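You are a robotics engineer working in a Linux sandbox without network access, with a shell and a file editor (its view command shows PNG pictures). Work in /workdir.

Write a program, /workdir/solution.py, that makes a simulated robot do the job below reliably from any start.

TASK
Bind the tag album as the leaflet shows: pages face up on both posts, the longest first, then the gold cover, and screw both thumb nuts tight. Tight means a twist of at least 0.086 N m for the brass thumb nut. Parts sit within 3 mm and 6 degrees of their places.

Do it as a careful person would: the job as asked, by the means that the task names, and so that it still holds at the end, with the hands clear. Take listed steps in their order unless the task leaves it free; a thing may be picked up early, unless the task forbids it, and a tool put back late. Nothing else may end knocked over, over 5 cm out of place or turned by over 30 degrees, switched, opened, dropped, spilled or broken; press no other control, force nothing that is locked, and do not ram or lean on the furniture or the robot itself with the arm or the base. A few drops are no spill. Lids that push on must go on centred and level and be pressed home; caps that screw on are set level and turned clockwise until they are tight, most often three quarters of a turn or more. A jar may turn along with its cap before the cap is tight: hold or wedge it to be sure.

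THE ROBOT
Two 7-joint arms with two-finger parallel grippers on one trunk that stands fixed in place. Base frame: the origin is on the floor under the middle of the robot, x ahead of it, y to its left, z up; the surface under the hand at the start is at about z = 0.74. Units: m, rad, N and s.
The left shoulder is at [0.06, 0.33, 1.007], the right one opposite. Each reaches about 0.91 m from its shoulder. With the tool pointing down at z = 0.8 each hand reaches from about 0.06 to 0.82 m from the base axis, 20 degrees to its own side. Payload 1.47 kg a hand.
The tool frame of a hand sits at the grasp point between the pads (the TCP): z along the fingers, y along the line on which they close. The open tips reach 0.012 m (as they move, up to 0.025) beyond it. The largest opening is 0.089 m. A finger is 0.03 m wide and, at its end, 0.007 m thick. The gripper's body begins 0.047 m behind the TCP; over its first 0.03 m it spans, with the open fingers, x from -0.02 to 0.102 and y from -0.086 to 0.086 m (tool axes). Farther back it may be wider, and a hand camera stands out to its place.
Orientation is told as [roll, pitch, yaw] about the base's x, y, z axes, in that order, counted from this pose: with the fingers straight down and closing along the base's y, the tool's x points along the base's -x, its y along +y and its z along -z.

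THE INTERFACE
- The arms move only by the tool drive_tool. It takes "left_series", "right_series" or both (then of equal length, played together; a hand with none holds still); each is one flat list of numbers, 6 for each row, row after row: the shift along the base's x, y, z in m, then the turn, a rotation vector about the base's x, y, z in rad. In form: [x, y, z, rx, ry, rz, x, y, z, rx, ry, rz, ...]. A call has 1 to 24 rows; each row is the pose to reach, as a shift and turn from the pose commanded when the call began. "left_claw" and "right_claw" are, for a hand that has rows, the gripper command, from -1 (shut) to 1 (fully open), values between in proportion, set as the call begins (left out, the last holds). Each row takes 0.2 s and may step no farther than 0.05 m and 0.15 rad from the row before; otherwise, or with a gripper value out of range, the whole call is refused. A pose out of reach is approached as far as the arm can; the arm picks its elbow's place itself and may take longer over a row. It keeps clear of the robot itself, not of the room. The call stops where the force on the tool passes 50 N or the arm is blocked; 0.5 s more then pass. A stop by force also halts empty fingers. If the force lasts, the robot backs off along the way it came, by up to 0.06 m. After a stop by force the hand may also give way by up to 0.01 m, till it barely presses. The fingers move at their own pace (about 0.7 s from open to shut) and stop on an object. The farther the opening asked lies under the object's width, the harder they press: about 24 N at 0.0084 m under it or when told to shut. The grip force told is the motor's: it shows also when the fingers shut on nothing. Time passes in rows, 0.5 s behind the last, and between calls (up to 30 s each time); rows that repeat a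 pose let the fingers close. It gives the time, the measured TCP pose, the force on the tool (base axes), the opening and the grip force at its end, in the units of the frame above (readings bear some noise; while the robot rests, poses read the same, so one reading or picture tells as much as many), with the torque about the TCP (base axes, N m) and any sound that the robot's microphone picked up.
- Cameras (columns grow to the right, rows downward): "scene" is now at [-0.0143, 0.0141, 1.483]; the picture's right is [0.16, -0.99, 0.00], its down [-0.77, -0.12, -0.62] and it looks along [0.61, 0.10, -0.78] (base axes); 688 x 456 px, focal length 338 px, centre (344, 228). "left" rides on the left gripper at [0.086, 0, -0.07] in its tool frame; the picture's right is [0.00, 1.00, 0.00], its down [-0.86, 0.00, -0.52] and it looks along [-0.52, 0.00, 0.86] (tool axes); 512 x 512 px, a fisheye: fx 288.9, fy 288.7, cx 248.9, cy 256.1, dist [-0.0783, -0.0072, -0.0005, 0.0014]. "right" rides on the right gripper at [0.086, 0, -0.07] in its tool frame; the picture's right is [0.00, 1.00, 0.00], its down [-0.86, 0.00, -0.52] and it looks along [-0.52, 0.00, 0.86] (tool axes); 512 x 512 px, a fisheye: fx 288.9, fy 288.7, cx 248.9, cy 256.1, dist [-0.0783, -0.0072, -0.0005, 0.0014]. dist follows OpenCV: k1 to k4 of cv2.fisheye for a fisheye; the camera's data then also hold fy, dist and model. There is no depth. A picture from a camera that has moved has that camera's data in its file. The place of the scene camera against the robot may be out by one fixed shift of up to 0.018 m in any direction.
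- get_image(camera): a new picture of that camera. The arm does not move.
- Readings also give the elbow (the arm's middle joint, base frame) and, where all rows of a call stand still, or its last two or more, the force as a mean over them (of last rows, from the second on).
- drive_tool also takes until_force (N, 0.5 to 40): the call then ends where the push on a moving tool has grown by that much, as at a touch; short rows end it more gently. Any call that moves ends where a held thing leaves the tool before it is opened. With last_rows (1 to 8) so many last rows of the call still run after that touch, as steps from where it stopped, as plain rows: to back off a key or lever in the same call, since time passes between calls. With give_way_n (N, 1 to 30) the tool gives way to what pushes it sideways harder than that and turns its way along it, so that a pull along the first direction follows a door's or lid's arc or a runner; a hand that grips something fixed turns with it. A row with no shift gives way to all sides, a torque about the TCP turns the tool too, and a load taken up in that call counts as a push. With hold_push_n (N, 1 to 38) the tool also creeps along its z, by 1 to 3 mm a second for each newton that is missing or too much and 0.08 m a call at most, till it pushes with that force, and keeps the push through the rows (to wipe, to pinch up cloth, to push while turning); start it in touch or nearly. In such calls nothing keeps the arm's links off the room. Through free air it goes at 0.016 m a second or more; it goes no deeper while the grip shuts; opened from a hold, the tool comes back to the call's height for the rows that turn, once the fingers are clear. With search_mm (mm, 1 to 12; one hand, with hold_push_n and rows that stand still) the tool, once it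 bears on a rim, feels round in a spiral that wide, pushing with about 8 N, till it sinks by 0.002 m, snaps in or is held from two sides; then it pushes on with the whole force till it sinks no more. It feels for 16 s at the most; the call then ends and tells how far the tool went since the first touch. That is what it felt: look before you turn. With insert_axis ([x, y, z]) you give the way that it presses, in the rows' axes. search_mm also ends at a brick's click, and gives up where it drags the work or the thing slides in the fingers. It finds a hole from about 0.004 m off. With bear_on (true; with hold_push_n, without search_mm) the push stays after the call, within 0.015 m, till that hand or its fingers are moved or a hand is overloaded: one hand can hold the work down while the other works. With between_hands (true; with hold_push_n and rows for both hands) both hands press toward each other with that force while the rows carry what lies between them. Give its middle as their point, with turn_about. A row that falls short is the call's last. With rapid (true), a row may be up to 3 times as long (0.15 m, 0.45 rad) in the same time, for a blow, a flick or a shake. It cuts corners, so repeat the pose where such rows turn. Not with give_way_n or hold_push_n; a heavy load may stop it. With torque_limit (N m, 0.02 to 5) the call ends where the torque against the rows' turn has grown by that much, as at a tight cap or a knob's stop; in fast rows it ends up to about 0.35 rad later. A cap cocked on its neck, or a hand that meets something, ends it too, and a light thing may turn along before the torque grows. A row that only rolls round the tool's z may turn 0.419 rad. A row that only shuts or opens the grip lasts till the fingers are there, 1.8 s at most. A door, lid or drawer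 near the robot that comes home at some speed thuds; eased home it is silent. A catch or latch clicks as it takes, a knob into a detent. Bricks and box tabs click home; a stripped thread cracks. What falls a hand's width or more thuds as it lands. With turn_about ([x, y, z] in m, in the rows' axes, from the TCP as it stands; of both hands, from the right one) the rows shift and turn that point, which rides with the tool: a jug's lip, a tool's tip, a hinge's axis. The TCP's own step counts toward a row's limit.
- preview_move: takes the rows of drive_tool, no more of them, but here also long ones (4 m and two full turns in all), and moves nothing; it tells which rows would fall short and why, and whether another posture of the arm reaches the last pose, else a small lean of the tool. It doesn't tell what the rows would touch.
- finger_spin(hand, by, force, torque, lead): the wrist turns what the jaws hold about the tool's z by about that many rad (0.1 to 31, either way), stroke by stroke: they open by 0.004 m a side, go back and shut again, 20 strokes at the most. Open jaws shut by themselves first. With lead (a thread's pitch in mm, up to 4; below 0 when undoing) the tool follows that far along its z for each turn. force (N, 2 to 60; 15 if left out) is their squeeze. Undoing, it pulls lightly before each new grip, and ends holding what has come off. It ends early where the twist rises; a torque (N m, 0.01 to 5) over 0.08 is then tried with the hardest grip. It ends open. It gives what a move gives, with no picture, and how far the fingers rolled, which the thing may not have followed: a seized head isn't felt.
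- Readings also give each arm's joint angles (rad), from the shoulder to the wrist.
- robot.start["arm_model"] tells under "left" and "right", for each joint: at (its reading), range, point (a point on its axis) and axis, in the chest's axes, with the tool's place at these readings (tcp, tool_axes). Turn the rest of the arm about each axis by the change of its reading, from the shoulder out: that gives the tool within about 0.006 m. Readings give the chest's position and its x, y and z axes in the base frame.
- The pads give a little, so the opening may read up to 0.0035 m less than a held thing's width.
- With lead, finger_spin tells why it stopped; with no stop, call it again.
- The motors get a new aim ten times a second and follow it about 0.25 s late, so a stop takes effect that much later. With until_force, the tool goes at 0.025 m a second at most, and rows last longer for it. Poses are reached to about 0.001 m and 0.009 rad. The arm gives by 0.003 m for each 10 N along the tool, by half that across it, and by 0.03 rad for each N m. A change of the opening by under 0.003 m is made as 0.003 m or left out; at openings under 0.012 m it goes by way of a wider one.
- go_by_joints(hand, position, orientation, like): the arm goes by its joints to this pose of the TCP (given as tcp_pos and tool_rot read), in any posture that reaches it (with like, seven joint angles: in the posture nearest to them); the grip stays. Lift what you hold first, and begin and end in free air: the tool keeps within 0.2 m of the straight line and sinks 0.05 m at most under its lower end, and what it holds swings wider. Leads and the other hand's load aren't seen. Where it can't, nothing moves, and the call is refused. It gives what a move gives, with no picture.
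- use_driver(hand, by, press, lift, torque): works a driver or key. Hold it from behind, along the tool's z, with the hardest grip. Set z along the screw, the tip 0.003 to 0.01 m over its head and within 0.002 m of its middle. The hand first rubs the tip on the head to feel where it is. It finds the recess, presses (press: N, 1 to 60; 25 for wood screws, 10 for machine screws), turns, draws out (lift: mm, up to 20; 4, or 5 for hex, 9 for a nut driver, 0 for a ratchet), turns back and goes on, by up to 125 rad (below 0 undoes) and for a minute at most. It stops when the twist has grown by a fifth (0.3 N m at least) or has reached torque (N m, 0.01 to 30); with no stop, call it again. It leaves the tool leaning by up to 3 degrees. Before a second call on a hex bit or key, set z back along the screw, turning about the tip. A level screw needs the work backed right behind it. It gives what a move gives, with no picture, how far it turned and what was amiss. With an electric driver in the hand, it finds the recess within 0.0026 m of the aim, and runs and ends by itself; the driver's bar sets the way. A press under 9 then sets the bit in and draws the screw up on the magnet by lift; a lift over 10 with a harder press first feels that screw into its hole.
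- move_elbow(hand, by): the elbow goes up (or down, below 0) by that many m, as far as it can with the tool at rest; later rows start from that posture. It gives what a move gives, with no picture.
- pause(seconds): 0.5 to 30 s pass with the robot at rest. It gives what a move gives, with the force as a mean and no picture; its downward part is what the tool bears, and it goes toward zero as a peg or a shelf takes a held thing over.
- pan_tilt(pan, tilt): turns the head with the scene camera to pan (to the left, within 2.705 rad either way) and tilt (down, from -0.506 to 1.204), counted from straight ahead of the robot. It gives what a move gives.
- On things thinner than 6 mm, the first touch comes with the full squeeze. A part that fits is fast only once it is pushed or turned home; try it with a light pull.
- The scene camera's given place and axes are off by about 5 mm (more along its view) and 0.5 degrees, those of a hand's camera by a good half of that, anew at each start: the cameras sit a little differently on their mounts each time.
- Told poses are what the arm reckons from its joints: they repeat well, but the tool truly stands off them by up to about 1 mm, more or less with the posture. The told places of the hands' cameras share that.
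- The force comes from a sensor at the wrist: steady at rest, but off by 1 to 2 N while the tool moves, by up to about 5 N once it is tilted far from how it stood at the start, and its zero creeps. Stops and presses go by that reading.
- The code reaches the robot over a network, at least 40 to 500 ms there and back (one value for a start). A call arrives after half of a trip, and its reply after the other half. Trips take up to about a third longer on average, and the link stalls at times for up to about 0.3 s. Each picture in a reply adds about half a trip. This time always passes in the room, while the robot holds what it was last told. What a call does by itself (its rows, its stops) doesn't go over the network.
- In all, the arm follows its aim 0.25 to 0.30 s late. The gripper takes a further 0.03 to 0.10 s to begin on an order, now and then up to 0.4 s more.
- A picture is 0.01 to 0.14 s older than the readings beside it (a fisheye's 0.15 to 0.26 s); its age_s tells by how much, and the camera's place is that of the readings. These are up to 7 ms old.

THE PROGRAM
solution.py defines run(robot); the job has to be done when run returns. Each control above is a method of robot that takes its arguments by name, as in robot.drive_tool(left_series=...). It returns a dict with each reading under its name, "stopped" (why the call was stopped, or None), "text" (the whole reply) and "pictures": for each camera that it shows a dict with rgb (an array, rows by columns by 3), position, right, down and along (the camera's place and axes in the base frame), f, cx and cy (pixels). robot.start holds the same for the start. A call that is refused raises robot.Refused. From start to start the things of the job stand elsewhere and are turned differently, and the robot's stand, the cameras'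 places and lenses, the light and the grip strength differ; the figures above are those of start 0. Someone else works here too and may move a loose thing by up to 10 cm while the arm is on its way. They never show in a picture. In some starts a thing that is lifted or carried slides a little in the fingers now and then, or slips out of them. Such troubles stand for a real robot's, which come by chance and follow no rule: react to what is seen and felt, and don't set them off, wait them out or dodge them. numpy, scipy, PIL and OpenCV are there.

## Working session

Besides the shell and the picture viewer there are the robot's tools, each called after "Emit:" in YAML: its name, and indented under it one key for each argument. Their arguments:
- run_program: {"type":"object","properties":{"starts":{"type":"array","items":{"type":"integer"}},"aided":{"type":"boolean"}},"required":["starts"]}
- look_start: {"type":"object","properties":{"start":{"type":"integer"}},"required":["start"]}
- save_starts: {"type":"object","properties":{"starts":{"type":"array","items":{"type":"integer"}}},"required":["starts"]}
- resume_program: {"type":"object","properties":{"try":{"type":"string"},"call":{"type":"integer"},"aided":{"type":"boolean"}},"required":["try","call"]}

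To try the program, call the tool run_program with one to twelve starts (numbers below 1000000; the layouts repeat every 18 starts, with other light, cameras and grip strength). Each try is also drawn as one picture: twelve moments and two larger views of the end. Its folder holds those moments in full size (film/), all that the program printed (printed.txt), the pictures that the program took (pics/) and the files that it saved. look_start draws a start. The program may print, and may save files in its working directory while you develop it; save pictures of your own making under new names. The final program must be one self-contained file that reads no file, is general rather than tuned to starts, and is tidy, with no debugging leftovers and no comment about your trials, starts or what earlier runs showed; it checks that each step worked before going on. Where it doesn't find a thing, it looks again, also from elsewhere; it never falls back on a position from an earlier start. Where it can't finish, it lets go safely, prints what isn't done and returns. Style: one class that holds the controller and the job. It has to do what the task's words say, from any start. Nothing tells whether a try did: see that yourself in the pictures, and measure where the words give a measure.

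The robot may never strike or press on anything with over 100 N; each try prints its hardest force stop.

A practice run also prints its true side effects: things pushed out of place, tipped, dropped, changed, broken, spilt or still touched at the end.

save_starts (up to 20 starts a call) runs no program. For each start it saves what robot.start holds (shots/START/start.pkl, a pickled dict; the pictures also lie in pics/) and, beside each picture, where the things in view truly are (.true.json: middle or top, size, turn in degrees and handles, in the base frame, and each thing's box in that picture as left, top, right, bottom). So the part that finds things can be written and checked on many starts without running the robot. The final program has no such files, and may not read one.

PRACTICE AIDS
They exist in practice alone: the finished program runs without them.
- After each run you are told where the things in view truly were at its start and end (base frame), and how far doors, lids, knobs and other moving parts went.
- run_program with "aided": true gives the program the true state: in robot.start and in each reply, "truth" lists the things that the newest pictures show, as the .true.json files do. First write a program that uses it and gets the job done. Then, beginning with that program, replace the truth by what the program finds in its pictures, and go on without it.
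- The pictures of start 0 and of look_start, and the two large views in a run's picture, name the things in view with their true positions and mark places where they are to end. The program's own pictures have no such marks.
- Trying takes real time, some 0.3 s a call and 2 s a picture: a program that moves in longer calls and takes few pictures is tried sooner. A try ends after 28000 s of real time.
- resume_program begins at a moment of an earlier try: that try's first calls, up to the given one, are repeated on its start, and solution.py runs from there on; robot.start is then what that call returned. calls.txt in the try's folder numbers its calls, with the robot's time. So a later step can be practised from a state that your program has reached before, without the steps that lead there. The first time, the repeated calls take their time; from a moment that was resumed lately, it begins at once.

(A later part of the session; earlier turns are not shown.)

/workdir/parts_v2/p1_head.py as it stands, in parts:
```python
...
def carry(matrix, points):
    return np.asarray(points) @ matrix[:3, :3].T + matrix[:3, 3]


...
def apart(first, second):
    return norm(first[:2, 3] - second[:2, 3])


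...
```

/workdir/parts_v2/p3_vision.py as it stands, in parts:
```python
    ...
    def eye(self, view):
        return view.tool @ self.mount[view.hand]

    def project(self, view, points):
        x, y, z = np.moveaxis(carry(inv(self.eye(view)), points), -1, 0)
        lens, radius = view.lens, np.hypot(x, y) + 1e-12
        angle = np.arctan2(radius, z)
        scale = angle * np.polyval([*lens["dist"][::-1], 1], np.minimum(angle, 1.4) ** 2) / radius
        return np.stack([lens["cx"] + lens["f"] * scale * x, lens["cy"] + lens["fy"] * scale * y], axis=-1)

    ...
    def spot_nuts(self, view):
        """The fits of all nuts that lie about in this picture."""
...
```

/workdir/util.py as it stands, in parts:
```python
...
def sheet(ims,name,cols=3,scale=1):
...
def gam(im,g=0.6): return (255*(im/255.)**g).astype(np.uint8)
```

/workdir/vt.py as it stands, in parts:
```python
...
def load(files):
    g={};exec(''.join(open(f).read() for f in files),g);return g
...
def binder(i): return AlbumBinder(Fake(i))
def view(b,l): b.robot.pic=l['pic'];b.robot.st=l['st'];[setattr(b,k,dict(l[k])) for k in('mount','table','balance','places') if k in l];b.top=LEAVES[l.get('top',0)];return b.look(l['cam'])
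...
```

```bash
cd /workdir && export OMP_NUM_THREADS=1 OPENBLAS_NUM_THREADS=1; cat > t15.py <<'EOF'
from vt import *
ims=[]
for r,ns in(('014_start122',(47,50,51,52,56,68)),('011_start111',(42,)),('014_start114',(42,48)),('014_start118',(42,))):
  L=pickle.load(open(f'runs/{r}/log.pkl','rb'));b=binder(114)
  for n in ns:
    v=view(b,L[n]);F=b.spot_nuts(v)
    if not F: print(r,n,'none');continue
    f=min(F,key=lambda f:apart(f.pose,b.eye(v)));print(r,n,L[n]['tag'],'%.2f %.2f'%(f.quality,f.score))
    x,y=b.project(v,carry(f.pose,(0,0,.007))).astype(int);ims.append(gam(L[n]['pic']['rgb'][y-30:y+30,x-30:x+30],.7))
sheet(ims,'a',5,5)
EOF
python3 t15.py; grep -A3 "stroke 2.1" runs/014_start123/trace.txt | tail -4 | cut -c1-140; awk '/stroke/{n++} n>19 && n<30' runs/014_start123/trace.txt | cut -c1-110
```

```text
014_start122 47 fetch_nut/close_in 1.00 0.67
014_start122 50 search/look_down 1.00 0.69
014_start122 51 fetch_nut/close_in 1.00 0.69
014_start122 52 fetch_nut/close_in 0.96 0.52
014_start122 56 fetch_nut/close_in 0.98 0.52
014_start122 68 fetch_nut/close_in 0.96 0.51
011_start111 42 fetch_nut/close_in 1.00 0.69
014_start114 42 search/look_down 1.00 0.62
014_start114 48 fetch_nut/close_in 1.00 0.72
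014_start118 42 fetch_nut/close_in 1.00 0.70
 548.3 stroke 2.14 | F[0.4, 7.9, -0.1] Tz0.04 w0.0181 g28 
 551.8    drive left gap [-2.3  2.3 -0.5] {} F[0.3, 4.4, 0.6] None
 561.2    drive left gap [ 0.9  1.8 -0.7] {'torque_limit': 0.105} F[-0.1, 4.3, -0.3] None
 561.2 stroke 3.3 | F[-0.1, 4.3, -0.3] Tz0.01 w0.0176 g28 
 561.2 stroke 3.3 | F[-0.1, 4.3, -0.3] Tz0.01 w0.0176 g28 
 562.6    drive left gap [ 1.3  2.3 -0.5] {} F[-0.1, 0.4, -0.1] None
 567.8    drive left gap [ 0.9  2.5 -0.1] {'torque_limit': 0.105} F[0.2, -4.0, 0.0] None
 567.8 stroke 4.45 | F[0.2, -4.0, 0.0] Tz0.03 w0.0176 g28 
 571.5    drive left gap [ 2.5 -2.2 -0.1] {} F[0.1, 0.6, 0.0] None
 575.8    drive left gap [ 0.8  3.  -0.3] {'torque_limit': 0.105} F[-1.4, -2.6, 1.9] None
 575.8 stroke 5.6 | F[-1.4, -2.6, 1.9] Tz0.04 w0.0176 g28 
 577.3    drive left gap [-0.7 -3.   0.6] {} F[0.0, 1.0, -0.3] None
 580.4    drive left gap [ 1.  -2.1  0.6] {} F[-1.0, 3.8, 0.4] None
 582.2 stroke 6.76 | F[-0.5, -1.5, -0.2] Tz0.03 w0.0176 g28 
 586.7    drive left gap [ 1.3 -2.3 -0.2] {} F[-0.9, 4.7, 0.8] None
 588.5 stroke 7.91 | F[-0.3, 2.8, 0.1] Tz0.02 w0.0181 g28 
 589.8    drive left gap [ 1.4  2.  -0. ] {} F[-0.2, 0.5, -0.2] None
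 594.7 stroke 9.06 | F[-0.2, 2.8, -0.1] Tz-0.01 w0.0181 g28 
 600.9 stroke 10.22 | F[0.0, 1.1, -0.4] Tz0.02 w0.0181 g28 
 607.2 stroke 11.37 | F[-1.8, -1.7, 0.0] Tz0.02 w0.0181 g28 
 613.4 stroke 12.53 | F[0.2, -1.9, 0.0] Tz0.01 w0.0181 g28 
 619.8 stroke 13.69 | F[-1.9, 2.4, -0.4] Tz0.01 w0.0181 g28 
```

View /workdir/my/a.png

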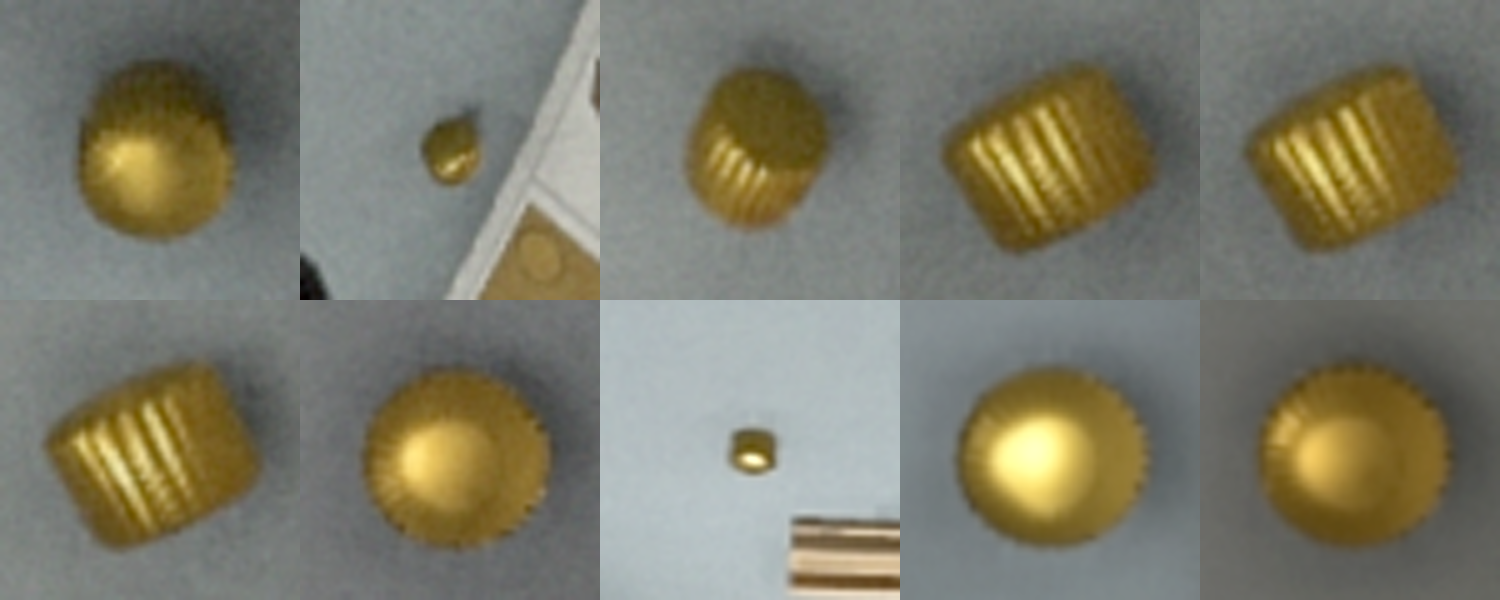

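```bash
cd /workdir && grep -B6 "548.3 stroke" runs/014_start123/trace.txt | cut -c1-150;  grep -B5 -A2 "stroke 2.14" runs/014_start116/trace.txt | tail -8 | cut -c1-150; for r in runs/014*; do echo -n "${r: -3}: "; grep -E "pushes|stroke 2\.1" $r/trace.txt | sed 's/.*pushes \(\[[^]]*\]\).*/p\1/; s/.*stroke.*F\(\[[^]]*\]\).*/F\1/' | tr '\n' ' '; echo; done
```

```text
 526.7    drive left gap [ 0.4  0.3 -3.9] {'until_force': 4.0} F[0.3, 0.4, 0.2] stopped in row 13 (left hand): the force on the tool changed by as muc
 526.7 nut set [-0.42  0.28 -1.15] mm [-0.1 -0.   0.1] deg | F[0.3, 0.4, 0.2] Tz0.01 w0.0181 g28 stopped in row 13 (left hand): the force on the tool 
 533.1    drive right gap [ 4.2  0.6 -5.3] {'until_force': 4.0} F[-0.4, 0.2, 1.1] stopped in row 12 (right hand): the force on the tool changed by as 
 543.2    drive left gap [-1.9 -0.3  1.2] {} F[-0.1, -1.8, -2.7] None
 544.8 pushes [ 3.46 -1.77  0.09] | F[-0.4, 0.2, -0.4] Tz0.02 w0.0181 g28 
 548.3    drive left gap [-2.5 -4.8  1.1] {'torque_limit': 0.105} F[0.4, 7.9, -0.1] None
 548.3 stroke 2.14 | F[0.4, 7.9, -0.1] Tz0.04 w0.0181 g28 
 647.9    drive left gap [ 0.1  0.3 -3.7] {'until_force': 4.0} F[0.1, 0.0, 0.3] stopped in row 13 (left hand): the force on the tool changed by as muc
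 647.9 nut set [-0.05  0.41 -1.31] mm [ 0.1 -0.1  0.2] deg | F[0.1, 0.0, 0.3] Tz-0.01 w0.0176 g28 stopped in row 13 (left hand): the force on the tool
 655.4    drive right gap [ 3.4  0.7 -4.8] {'until_force': 4.0} F[0.1, 0.0, 0.8] stopped in row 12 (right hand): the force on the tool changed by as m
 668.2    drive left gap [-3.  -1.2 -0.3] {} F[2.6, -5.1, -2.1] None
 669.9 pushes [-1.73 -5.51 -5.33] | F[0.2, -5.4, 0.2] Tz-0.01 w0.0180 g28 
 676.7 stroke 2.14 | F[-3.3, 2.0, 3.0] Tz0.01 w0.0180 g28 
 684.3    drive left gap [-0.3 -3.   0.9] {'torque_limit': 0.105} F[-1.4, 5.9, 0.0] None
 684.3 stroke 3.28 | F[-1.4, 5.9, 0.0] Tz0.02 w0.0180 g28 
114: p[ 2.59 -2.28 -0.5 ] F[0.6, 2.7, -0.3] p[ 2.21 -2.49 -0.99] F[0.1, 2.3, -0.4] 
115: p[ 2.28 -2.66 -0.94] F[-0.1, -0.1, -0.3] p[ 2.7  -2.28 -0.44] F[-2.0, 0.7, -0.8] 
116: p[ 2.75 -2.08 -0.75] F[-1.1, 2.4, -0.3] p[-1.73 -5.51 -5.33] F[-3.3, 2.0, 3.0] 
117: p[ 2.38 -2.61  0.93] F[1.0, 2.3, -0.4] p[ 2.53 -2.24 -0.94] F[0.7, 1.4, -1.1] 
118: p[ 2.35 -2.53 -0.94] F[-0.5, 2.3, -0.1] p[ 2.49 -2.4  -0.66] F[-0.3, 2.5, -0.2] 
119: p[ 2.66 -2.43 -0.64] F[0.3, 0.2, -0.7] p[ 3.42 -2.09 -0.25] F[-2.6, 1.4, -0.4] 
121: p[ 2.01 -2.97 -1.05] F[-0.1, 2.1, -0.5] p[ 2.07 -2.83 -1.08] F[-2.8, 3.7, 1.2] 
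122: p[ 2.58 -2.03 -0.62] F[0.0, 0.0, -0.8] 
123: p[ 2.67 -1.64 -0.46] F[-0.3, 0.3, -1.0] p[ 3.46 -1.77  0.09] F[0.4, 7.9, -0.1] 
124: p[ 2.51 -2.08 -0.88] F[0.1, 2.4, -0.8] p[ 2.99 -1.57 -0.25] F[-1.5, 4.3, 0.1] 
125: p[ 2.98 -1.62 -0.6 ] F[-0.7, 2.9, 0.2] p[ 3.63 -1.71 -0.22] F[-0.6, 2.8, -0.4] 
126: p[ 2.47 -2.71  0.2 ] F[-0.7, 2.3, -0.4] p[ 2.04 -3.   -1.36] F[-1.1, 2.0, -0.1] 
```

```bash
cd /workdir && cat parts/p1_head.py parts/p2_motion.py
```

```text
"""Binds the tag album: six leaves onto the two posts, then both thumb nuts."""
from functools import partial
from types import SimpleNamespace as Record

import cv2
import numpy as np
from numpy.linalg import inv, norm
from scipy import ndimage
from scipy.optimize import least_squares
from scipy.spatial.transform import Rotation

HANDS = ("left", "right")
OTHER = {"left": "right", "right": "left"}
SIDE = {"left": 1.0, "right": -1.0}
SHOULDER = {hand: np.array([0.06, 0.33 * SIDE[hand], 1.007]) for hand in HANDS}
WRIST_BACK, WRIST_OFFSET, ARM_STRETCH, SPIN_LIMIT = 0.247, 0.076, 0.638, 2.8
FINGER_HALF_WIDTH, GIVE = 0.015, 0.0003
DOWN = np.diag([-1.0, 1.0, -1.0, 1.0])
CAMERA_MOUNT = np.array([[0, -0.856, -0.517, 0.086], [1, 0, 0, 0], [0, -0.517, 0.856, -0.07], [0, 0, 0, 1]])
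TRAVEL_HEIGHT, SURVEY_HEIGHT = 0.065, 0.2
SURVEYS = [[("right", 0.55, -0.2), ("left", 0.55, 0.02), ("left", 0.55, 0.2)],
           [("left", 0.38, 0.25), ("left", 0.66, 0.25), ("left", 0.66, 0.08), ("left", 0.38, 0.05),
            ("right", 0.38, -0.15), ("right", 0.66, -0.12), ("right", 0.66, -0.36), ("right", 0.4, -0.36)]]

# The leaves in binding order. Tint is the mean (log red/green, log blue/green) against the table.
# A leaf's frame lies on its face midway between the holes, with x toward its pointed end.
LEAVES = [
    Record(name="album back", length=0.152, tint=(0.35, -0.47), spread=0.13),
    Record(name="red page", length=0.141, tint=(0.70, 0.00), spread=0.17),
    Record(name="green page", length=0.130, tint=(-0.37, -0.26), spread=0.20),
    Record(name="white page", length=0.119, tint=(0.30, -0.02), spread=0.12),
    Record(name="blue page", length=0.108, tint=(-0.18, 0.31), spread=0.18),
    Record(name="pink page", length=0.097, tint=(0.45, 0.10), spread=0.10),
    Record(name="gold cover", length=0.086, tint=(0.29, -0.76), spread=0.18),
]
WIDTH, THICK, CHAMFER, MARGIN = 0.056, 0.00245, 0.011, 0.013
POST_SIDE, POST_TOP, REST_TOP = 0.017, 0.023, 0.016

# A nut's frame lies in the middle of its underside.
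NUT_RADIUS, NUT_HEIGHT, NUT_LEAD = 0.009, 0.014, 0.001
NUT_PROFILE = ((0.0083, 0.0), (0.0083, 0.012))
NUT_TORQUE, NUT_TURN = 0.105, 34.0
# The hand's angles against the album. The second nut's short strokes keep the fingers off the first.
STROKE_START, STROKE_END = {1: 0.0, -1: -1.0}, -2.15
NUT = Record(name="thumb nut")


def frame(position=(0, 0, 0), turn=(0, 0, 0)):
    matrix = np.eye(4)
    matrix[:3, :3] = Rotation.from_rotvec(turn).as_matrix()
    matrix[:3, 3] = position
    return matrix


def carry(matrix, points):
    return np.asarray(points) @ matrix[:3, :3].T + matrix[:3, 3]


def turn_of(matrix):
    return Rotation.from_matrix(matrix[:3, :3]).as_rotvec()


def yaw_of(matrix):
    return np.arctan2(matrix[1, 0] - matrix[0, 1], matrix[0, 0] + matrix[1, 1])


def wrap(angle):
    return (angle + np.pi) % (2 * np.pi) - np.pi


def raised(matrix, by):
    return frame((0, 0, by)) @ matrix


def level(matrix, yaw=None):
    return frame(matrix[:3, 3], (0, 0, yaw_of(matrix) if yaw is None else yaw))


def apart(first, second):
    return norm(first[:2, 3] - second[:2, 3])


def require(condition, trouble):
    if not condition:
        raise RuntimeError(trouble)


class AlbumBinder:
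    def __init__(self, robot):
        self.robot = robot
        self.state = robot.start
        self.aim = {hand: self.tool(hand) for hand in HANDS}
        self.mount = {hand: CAMERA_MOUNT for hand in HANDS}
        self.table = {hand: 0.74 for hand in HANDS}
        self.balance = {}
        self.places = {}
        self.views = []
        self.top = LEAVES[0]
        self.load = None

    # ---------------------------------------------------------------- arms

    def tool(self, hand):
        turn = Rotation.from_euler("xyz", self.state[hand + "_tool_rot"]).as_rotvec()
        return frame(self.state[hand + "_tcp_pos"], turn) @ DOWN

    def force(self, hand):
        return np.array(self.state[hand + "_contact_force"])

    @staticmethod
    def tip_depth(opening):
        """How far the finger tips stand beyond the TCP at this opening."""
        return np.interp(opening, (0, 0.018, 0.036, 0.056, 0.071, 0.089),
                         (0.0243, 0.0247, 0.024, 0.0215, 0.0182, 0.012))

    def grip_at(self, opening, depth, lean=0.0):
        """The tool aimed at the origin and leaning toward x, its lowest corner this deep under the origin."""
        beyond = (depth - FINGER_HALF_WIDTH * abs(np.sin(lean))) / np.cos(lean)
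        return frame(turn=(0, lean, 0)) @ DOWN @ frame((0, 0, beyond - self.tip_depth(opening)))

    @staticmethod
    def neutral_yaw(hand, pose):
        """The tool's yaw at this place when the wrist is in the middle of its range."""
        x, y = pose[:2, 3] - SHOULDER[hand][:2]
        return np.arctan2(y, x) - np.pi

    def spin(self, hand, pose):
        return wrap(yaw_of(pose @ DOWN) - self.neutral_yaw(hand, pose))

    def reaches(self, hand, pose):
        wrist = carry(pose, (0, 0, -WRIST_BACK)) - SHOULDER[hand]
        along = wrist @ pose[:3, 2]
        stretch = np.hypot(along, norm(wrist - along * pose[:3, 2]) - WRIST_OFFSET)
        return 0.17 < stretch < ARM_STRETCH and abs(self.spin(hand, pose)) < SPIN_LIMIT + 0.05

    @staticmethod
    def nearest_first(pose):
        return sorted(HANDS, key=lambda hand: norm(pose[:3, 3] - SHOULDER[hand]))

    def drive(self, hand, poses, opening=None, **options):
        """Runs the tool through these poses and tracks the pose commanded; gives why it stopped, if it did."""
        aim = self.aim[hand]

        def row(pose):
            return np.r_[pose[:3, 3] - aim[:3, 3], turn_of(pose @ inv(aim))]

        options[hand + "_series"] = np.ravel([row(pose) for pose in poses]).tolist()
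        if opening is not None:
            options[hand + "_claw"] = float(np.clip(opening / 0.0444 - 1, -1, 1))
        self.state = self.robot.drive_tool(**options)
        way = row(poses[-1])
        if self.state["stopped"]:
            weighted = way * np.repeat((1, 0.001), 3)
            way *= row(self.tool(hand)) @ weighted / max(way @ weighted, 1e-12)
        commanded = frame(aim[:3, 3] + way[:3], way[3:]) @ frame(turn=turn_of(aim))
        gap = inv(commanded) @ self.tool(hand)
        share = 0.25 if norm(gap[:3, 3]) < 0.0025 and norm(turn_of(gap)) < 0.03 else 1.0
        self.aim[hand] = commanded @ frame(share * gap[:3, 3], share * turn_of(gap))
        return self.state["stopped"]

    def path(self, hand, first, last, step):
        """Poses along the straight line, turning the way that keeps the wrist in its range."""
        start, end = (self.neutral_yaw(hand, pose) + self.spin(hand, pose) for pose in (first, last))
        swing, shift = np.array([0, 0, end - start]), last[:3, 3] - first[:3, 3]
        tip = turn_of(last @ inv(frame(turn=swing) @ first))
        count = int(max(norm(shift) / step, (norm(swing) + norm(tip)) / 0.14)) + 1
        for share in np.arange(1, count + 1) / count:
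            pose = frame(turn=share * tip) @ frame(turn=share * swing) @ first
            yield frame(first[:3, 3] + share * shift, turn_of(pose))

    def move(self, hand, *targets, step=0.035, opening=None, **options):
        """Goes through the targets in straight lines; with until_force it tells whether the tool touched."""
        stops = [self.aim[hand], *targets]
        poses = [pose for pair in zip(stops, targets) for pose in self.path(hand, *pair, step)]
        for first in range(0, len(poses), 22):
            stopped = self.drive(hand, poses[first:first + 22], opening, **options)
            require(not stopped or "until_force" in options, f"the {hand} arm was stopped: {stopped}")
            if stopped:
                return True
        return False

    def lower(self, hand, target, step=0.0015):
        return self.move(hand, target, step=step, until_force=4.0)

    def overhead_of(self, hand, pose):
        return raised(pose, max(0.0, self.table[hand] + TRAVEL_HEIGHT - pose[2, 3]))

    def travel(self, hand, target, opening=None, alone=True):
        """Goes to the target over everything on the table, with the other hand out of the way."""
        if alone:
            self.park(OTHER[hand])
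        over = [self.overhead_of(hand, pose) for pose in (self.aim[hand], target)]
        self.move(hand, *over, target, opening=opening)

    def parking(self, hand):
        return frame((0.4, 0.42 * SIDE[hand] - 0.03, self.table[hand] + 0.17), (0, 0, -np.pi / 2)) @ DOWN

    def park(self, hand):
        if apart(self.aim[hand], self.parking(hand)) > 0.01:
            self.travel(hand, self.parking(hand), alone=False)

    def take_posture(self, hand):
        """Parks the arm with its elbow up and its wrist free to turn."""
        self.state = self.robot.go_by_joints(
            hand=hand, position=self.parking(hand)[:3, 3].tolist(), orientation=[0, 0, -np.pi / 2],
            like=[0, 0, 0, 2.3, 0, 0.8, SIDE[hand] * np.pi / 2])
        self.aim[hand] = self.tool(hand)

    def set_fingers(self, hand, opening):
        self.drive(hand, [self.aim[hand]] * 2, opening)

    def grasp(self, hand, width, opening):
        """Shuts the fingers on a thing this wide, and notes where it can be put back."""
        self.set_fingers(hand, opening)
        self.load = Record(hand=hand, width=width, home=self.aim[hand])
        require(self.holding(), "the grasp missed")

    def holding(self):
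        return bool(self.load) and abs(self.state[self.load.hand + "_width"] - self.load.width) < 0.0028

    def release(self):
        hand = self.load.hand
        self.set_fingers(hand, max(self.load.width, self.state[hand + "_width"]) + 0.008)
        self.load = None
        self.move(hand, self.overhead_of(hand, self.aim[hand]), step=0.015)

    def put_down(self):
        """Sets whatever is in the hand down at its home and lets go."""
        if self.holding():
            self.travel(self.load.hand, raised(self.load.home, 0.012))
            self.lower(self.load.hand, self.load.home)
        self.release()
```

```bash
cd /workdir && cat parts/p3_vision.py
```

```text
    # ---------------------------------------------------------------- cameras

    def look(self, hand):
        """A hand camera's picture, balanced on the table's colour, with the gripper masked out."""
        self.state = self.robot.pause(seconds=0.5)
        lens = self.robot.get_image(camera=hand)["pictures"][hand]
        rgb = lens["rgb"].astype(np.float32)
        rows, columns = np.indices(rgb.shape[:2])
        clear = (np.hypot(columns - lens["cx"], rows - lens["cy"]) < 272) & (rows < 410)
        view = Record(hand=hand, lens=lens, rgb=rgb, tool=self.tool(hand), clear=clear.astype(np.float32))
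        opening = self.state[hand + "_width"]
        for side in (-1, 1):
            for thickness, reach in ((0.009, self.tip_depth(opening) + 0.001), (0.016, 0.003), (0.05, -0.018)):
                box = [(x, side * (opening / 2 + y), z) for x in (-0.017, 0.017)
                       for y in (-0.0005, thickness) for z in (-0.045, reach)]
                self.hide(view, carry(view.tool, box))
        if hand not in self.balance:
            ground = self.overhead(view, self.table[hand])
            tints = self.tone(ground.rgb[ground.clear & (ground.rgb.min(axis=2) > 50)])[:, :2]
            cast = np.array([-0.06, 0.01])
            for window in (0.2, 0.1, 0.05):
                cast = np.median(tints[norm(tints - cast, axis=1) < window], axis=0)
            self.balance[hand] = np.exp([-cast[0], 0, -cast[1]]).astype(np.float32)
        view.rgb = cv2.GaussianBlur(rgb, (0, 0), 0.6) * self.balance[hand]
        return view

    def eye(self, view):
        return view.tool @ self.mount[view.hand]

    def project(self, view, points):
        x, y, z = np.moveaxis(carry(inv(self.eye(view)), points), -1, 0)
        lens, radius = view.lens, np.hypot(x, y) + 1e-12
        angle = np.arctan2(radius, z)
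        scale = angle * np.polyval([*lens["dist"][::-1], 1], np.minimum(angle, 1.4) ** 2) / radius
        return np.stack([lens["cx"] + lens["f"] * scale * x, lens["cy"] + lens["fy"] * scale * y], axis=-1)

    def hide(self, view, corners):
        """Masks out the convex body with these corners."""
        points = np.linspace(corners[:, None], corners[None, :], 5).reshape(-1, 3)
        hull = cv2.convexHull(np.round(self.project(view, points)).astype(np.int32))
        cv2.fillConvexPoly(view.clear, hull, 0)

    def sample(self, view, points):
        """The colours at these points of the room, and which of them are in clear view."""
        shape = points.shape[:-1]
        pixels = self.project(view, points).astype(np.float32).reshape(shape[0], -1, 2)
        rgb = cv2.remap(view.rgb, pixels, None, cv2.INTER_LINEAR)
        clear = cv2.remap(view.clear, pixels, None, cv2.INTER_LINEAR)
        return rgb.reshape(*shape, 3), clear.reshape(shape) > 0.99

    @staticmethod
    def tone(rgb):
        """Tint and (down-weighted) brightness, both logarithmic."""
        red, green, blue = np.moveaxis(np.log(rgb + 8), -1, 0)
        return np.stack([red - green, blue - green, (red + green + blue) / 6], axis=-1)

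    @staticmethod
    def contrast(difference):
        """The strength of a colour step, with little weight on light and shade."""
        return np.sqrt(norm(difference - 0.85 * difference.mean(axis=-1, keepdims=True), axis=-1))

    def overhead(self, view, height, cell=0.003):
        """The picture redrawn as a map of the level plane at this height."""
        eye = self.eye(view)
        above = eye[2, 3] - height
        count = int((1.3 * above + 0.03) / cell)
        steps = np.arange(-2 * count, 2 * count) * cell / 2
        x, y = np.meshgrid(*(eye[:2, 3] + 0.9 * above * eye[:2, 2])[:, None] + steps)
        points = np.dstack([x, y, np.full_like(x, height)])
        rgb, clear = self.sample(view, points)
        points, rgb, clear = (cv2.resize(layer, None, fx=0.5, fy=0.5, interpolation=cv2.INTER_AREA)
                              for layer in (points, rgb, clear.astype(np.float32)))
        return Record(points=points, rgb=rgb, clear=clear > 0.99, cell=cell)

    # ---------------------------------------------------------------- outlines

    @staticmethod
    def corners(leaf):
        end, half = leaf.length - MARGIN, WIDTH / 2
        return np.array([(-MARGIN, -half, 0), (end - CHAMFER, -half, 0), (end, CHAMFER - half, 0),
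                         (end, half - CHAMFER, 0), (end - CHAMFER, half, 0), (-MARGIN, half, 0)])

    @staticmethod
    def inset(leaf, points):
        """How far these points of the leaf's frame lie inside its outline."""
        side = WIDTH / 2 - np.abs(points[..., 1])
        end = leaf.length - MARGIN - points[..., 0]
        return np.minimum.reduce([side, end, points[..., 0] + MARGIN, (side + end - CHAMFER) / np.sqrt(2)])

    def leaf_shape(self, leaf):
        """The outline in short pieces with their outward directions, and points of the face."""
        corners, rim, outward = self.corners(leaf), [], []
        for first, last in zip(corners, np.roll(corners, -1, axis=0)):
            along = (last - first) / norm(last - first)
            count = max(1, round(norm(last - first) / 0.012))
            rim.append(np.linspace(first + 0.002 * along, last - 0.002 * along, 10 * count))
            outward.append(np.tile((along[1], -along[0], 0), (10 * count, 1)))
        face = np.mgrid[-MARGIN:leaf.length:0.0013, -WIDTH:WIDTH:0.0013, 0:1].reshape(3, -1).T
        from_hole = np.hypot(face[:, 0], np.abs(face[:, 1]) - POST_SIDE)
        return Record(rim=np.vstack(rim).reshape(-1, 10, 3), outward=np.vstack(outward).reshape(-1, 10, 3),
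                      face=face, depth=np.minimum(self.inset(leaf, face), from_hole - 0.003))

    def find_edges(self, view, pose, shape, reach):
        """Where each piece of the outline truly lies, looking this far to either side of it."""
        rim, outward = carry(pose, shape.rim), shape.outward @ pose[:3, :3].T
        step = 0.4 * norm(rim - self.eye(view)[:3, 3], axis=2).mean() / view.lens["f"]
        count = int(reach / step) + 8
        offsets = np.arange(-count, count + 1) * step
        rgb, clear = self.sample(view, rim[:, :, None] + offsets[:, None] * outward[:, :, None])
        face = carry(pose, shape.face[shape.depth > reach + 0.0005])
        face_rgb, face_clear = self.sample(view, face)
        face, face_tone = face[face_clear], self.tone(face_rgb[face_clear])
        seen = np.flatnonzero(clear[:, :, count - 7:count + 8].all(axis=(1, 2)) & (len(face) > 20))
        pieces, found = [], []
        for piece in seen:
            palette = face_tone[np.argsort(norm(face - rim[piece].mean(axis=0), axis=1))[:90]]
            gaps = ((self.tone(rgb[piece])[:, :, None] - palette) ** 2).sum(axis=3)
            known = np.exp(-np.partition(gaps, 1, axis=2)[:, :, 1] / 0.12 ** 2).mean(axis=0)
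            usual = np.sort(np.exp(-gaps / 0.2 ** 2).mean(axis=2), axis=0)[-4:].mean(axis=0)
            belongs = (known + usual / max(usual.max(), 0.15)) / 2
            drop = ndimage.correlate1d(belongs, np.r_[np.ones(7), 0, -np.ones(7)] / 7, mode="nearest", origin=1)
            slope = self.contrast(ndimage.gaussian_filter1d(rgb[piece], 1.0, axis=1, order=1)).mean(axis=0)
            at = 5 + np.argmax((drop * slope)[5:-5])
            if drop[at] < 0.2:
                continue
            at += np.argmax(slope[at - 3:at + 4]) - 3
            before, peak, after = slope[at - 1:at + 2]
            shift = np.clip((after - before) / max(2 * (2 * peak - before - after), 1e-6), -0.5, 0.5)
            pieces.append(piece)
            found.append(rim[piece] + (offsets[at] + shift * step) * outward[piece])
        pixels = self.project(view, np.reshape(found, (-1, *rim.shape[1:])))
        across = (pixels[:, -1] - pixels[:, 0])[:, ::-1] * (1, -1)
        return Record(view=view, rim=shape.rim[pieces], pixels=pixels, seen=len(seen),
                      across=across / norm(across, axis=1, keepdims=True))

    def misfit(self, edges, pose):
        """The distance in pixels of each found piece from the outline at this pose."""
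        gaps = self.project(edges.view, carry(pose, edges.rim)) - edges.pixels
        return (gaps.mean(axis=1) * edges.across).sum(axis=1)

    def fit_leaf(self, view, leaf, guess, reach=0.005, rise=0.006, tilt=0.05):
        """The leaf's pose near this guess; rise and tilt tell how unsure its height and lean are."""
        shape, change = self.leaf_shape(leaf), np.zeros(6)
        middle = frame((leaf.length / 2 - MARGIN, 0, 0))
        slack = np.array([0.01, 0.01, rise, tilt, tilt, 0.2])

        def moved(by):
            return guess @ middle @ frame(*(by * slack).reshape(2, 3)) @ inv(middle)

        for span, scale in ((reach, 2.0), (0.6 * reach, 1.0), (0.0015, 0.5)):
            edges = self.find_edges(view, moved(change), shape, span)
            if len(edges.rim) < 6:
                return None
            change = least_squares(lambda by: np.r_[self.soften(self.misfit(edges, moved(by)) / scale), by],
                                   change, max_nfev=25).x
        pose = moved(change)
        rgb, clear = self.sample(view, carry(pose, shape.face[shape.depth > 0.002]))
        good = np.abs(self.misfit(edges, pose)) < 1.0
        if clear.sum() < 50 or norm(self.tone(rgb[clear].mean(axis=0))[:2] - leaf.tint) > 1.2 * leaf.spread:
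            return None
        return Record(pose=pose, edges=edges, support=good.sum(), quality=good.sum() / edges.seen,
                      spine=(good & (edges.rim[:, :, 0].max(axis=1) < 0.001 - MARGIN)).sum())

    @staticmethod
    def soften(errors):
        return np.sign(errors) * np.sqrt(np.log1p(errors ** 2))

    def spot_leaf(self, view, leaf):
        """The fits of all that looks like this leaf in the picture."""
        guesses = []
        for height in (THICK, REST_TOP + THICK):
            ground = self.overhead(view, self.table[view.hand] + height)
            tint = self.tone(cv2.GaussianBlur(ground.rgb, (0, 0), 1.1))[..., :2]
            likeness = np.exp(-0.5 * (norm(tint - leaf.tint, axis=2) / leaf.spread) ** 2)
            likeness = np.where(ground.clear, likeness, 0.35).astype(np.float32)
            patch = np.mgrid[-30:31, -30:31, 0:1][[1, 0, 2], :, :, 0].transpose(1, 2, 0) * ground.cell
            to_holes = frame((MARGIN - leaf.length / 2, 0, 0))
            yaws, scores = np.arange(0, np.pi, np.pi / 36), []
            for yaw in yaws:
                inset = self.inset(leaf, carry(inv(frame(turn=(0, 0, yaw)) @ to_holes), patch))
                inside, around = inset > 0, (inset <= 0) & (inset > -0.009)
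                scores.append(cv2.filter2D(likeness, -1, inside / inside.sum() - 0.8 * around / around.sum()))
            best = np.max(scores, axis=0)
            for row, column in np.argwhere((best == ndimage.maximum_filter(best, 15)) & (best > 0.3)):
                yaw = yaws[np.argmax([score[row, column] for score in scores])]
                guesses += [(best[row, column], frame(ground.points[row, column], (0, 0, yaw + flip)) @ to_holes)
                            for flip in (0, np.pi)]
        fits = []
        for _, guess in sorted(guesses, key=lambda entry: -entry[0])[:8]:
            fit = self.fit_leaf(view, leaf, guess, 0.007, 0.01, 0.1)
            fit = fit and self.fit_leaf(view, leaf, fit.pose, 0.004)
            if fit and fit.quality > 0.7 and fit.support >= 12 and self.lies_low(view.hand, leaf, fit.pose):
                fit.score = fit.quality ** 2 * fit.support * (1 - norm(fit.pose[:2, 2]))
                fits.append(fit)
        return fits

    def track_leaf(self, view, leaf, guess, rise, tilt):
        """The leaf's pose if it lies near this guess with its square end in view."""
        for reach in (0.004, 0.009):
            fit = self.fit_leaf(view, leaf, guess, reach, rise, tilt)
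            if fit and fit.quality > 0.75 and fit.spine >= 4:
                return fit.pose
        raise RuntimeError(f"the {leaf.name} is not where it was expected")

    def lies_low(self, hand, leaf, pose):
        heights = carry(pose, self.corners(leaf))[:, 2] - self.table[hand]
        return -0.015 < heights.min() < 0.035 and pose[2, 2] > 0.85

    def fit_mount(self, hand, leaf, views):
        """Corrects the camera's place on the hand from several views of one leaf; gives the leaf's pose."""
        sightings = (self.spot_leaf(view, leaf) for view in views)
        fits = [max(found, key=lambda fit: fit.score) for found in sightings if found]
        require(len(fits) >= len(views) - 1, f"the {leaf.name} was lost from view")
        pose = fits[0].pose
        nominal = self.mount[hand]

        def errors(change):
            self.mount[hand] = nominal @ frame(change[:3] * 0.003, change[3:6] * 0.004)
            place = pose @ frame(change[6:9] * 0.01, change[9:12] * 0.05)
            wobble = change[12:].reshape(-1, 3) * 0.0002
            gaps = [self.misfit(fit.edges, frame(shift) @ place) for fit, shift in zip(fits, wobble)]
            return np.r_[np.arcsinh(np.concatenate(gaps) / 0.4), change]

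        result = least_squares(errors, np.zeros(12 + 3 * len(fits)))
        if np.percentile(np.abs(errors(result.x)), 85) > 2:
            self.mount[hand] = nominal
            raise RuntimeError(f"the views of the {leaf.name} do not agree")
        return pose @ frame(result.x[6:9] * 0.01, result.x[9:12] * 0.05)

    # ---------------------------------------------------------------- round parts

    @staticmethod
    def brassiness(rgb):
        """About 1 on brass, lit or shaded, and 0 on the table and the patterned pages."""
        yellow, blue = rgb[..., :2].min(axis=-1), rgb[..., 2]
        return np.clip((yellow - blue) / (0.7 * yellow + 5), 0, 1)

    def fit_round(self, view, pose, profile, span):
        """Shifts a brass part, given as (radius, height) rings, across its axis onto its outline."""
        angles = np.linspace(0, 2 * np.pi, 48, endpoint=False)
        ring = np.column_stack([np.cos(angles), np.sin(angles)])
        body = np.array([(*(radius * point), height) for point in ring for radius, height in profile])
        brass = self.brassiness(view.rgb)
        for reach in (span, span / 6):
            outline = body[np.argmax(self.project(view, carry(pose, body)) @ ring.T, axis=0)]
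            shifts = np.mgrid[-1:1:17j, -1:1:17j, 0:1].reshape(3, -1).T * reach
            pixels = self.project(view, carry(pose, outline + shifts[:, None]))
            steps = sum(cv2.remap(brass, (pixels - gap * ring).astype(np.float32), None, cv2.INTER_LINEAR)
                        * np.sign(gap) / 2 for gap in (-3, -1.2, 1.2, 3))
            best = np.argmax(steps.mean(axis=1))
            pose = pose @ frame(shifts[best])
        return Record(pose=pose, quality=np.mean(steps[best] > 0.2), score=steps[best].mean())

    def fit_nut(self, view, guess, span=0.008):
        return self.fit_round(view, guess, NUT_PROFILE, span)

    def spot_nuts(self, view):
        """The fits of all nuts that lie about in this picture."""
        ground = self.overhead(view, self.table[view.hand] + NUT_HEIGHT / 2)
        brass = self.brassiness(ground.rgb) * ground.clear
        blob = cv2.GaussianBlur(brass, (0, 0), 1.5) - cv2.GaussianBlur(brass, (0, 0), 5)
        peaks = (blob == ndimage.maximum_filter(blob, 7)) & (blob > 0.15)
        fits = [self.fit_nut(view, frame(point - (0, 0, NUT_HEIGHT / 2))) for point in ground.points[peaks]]
        return [fit for fit in fits if fit.quality > 0.85 and fit.score > 0.5]
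```

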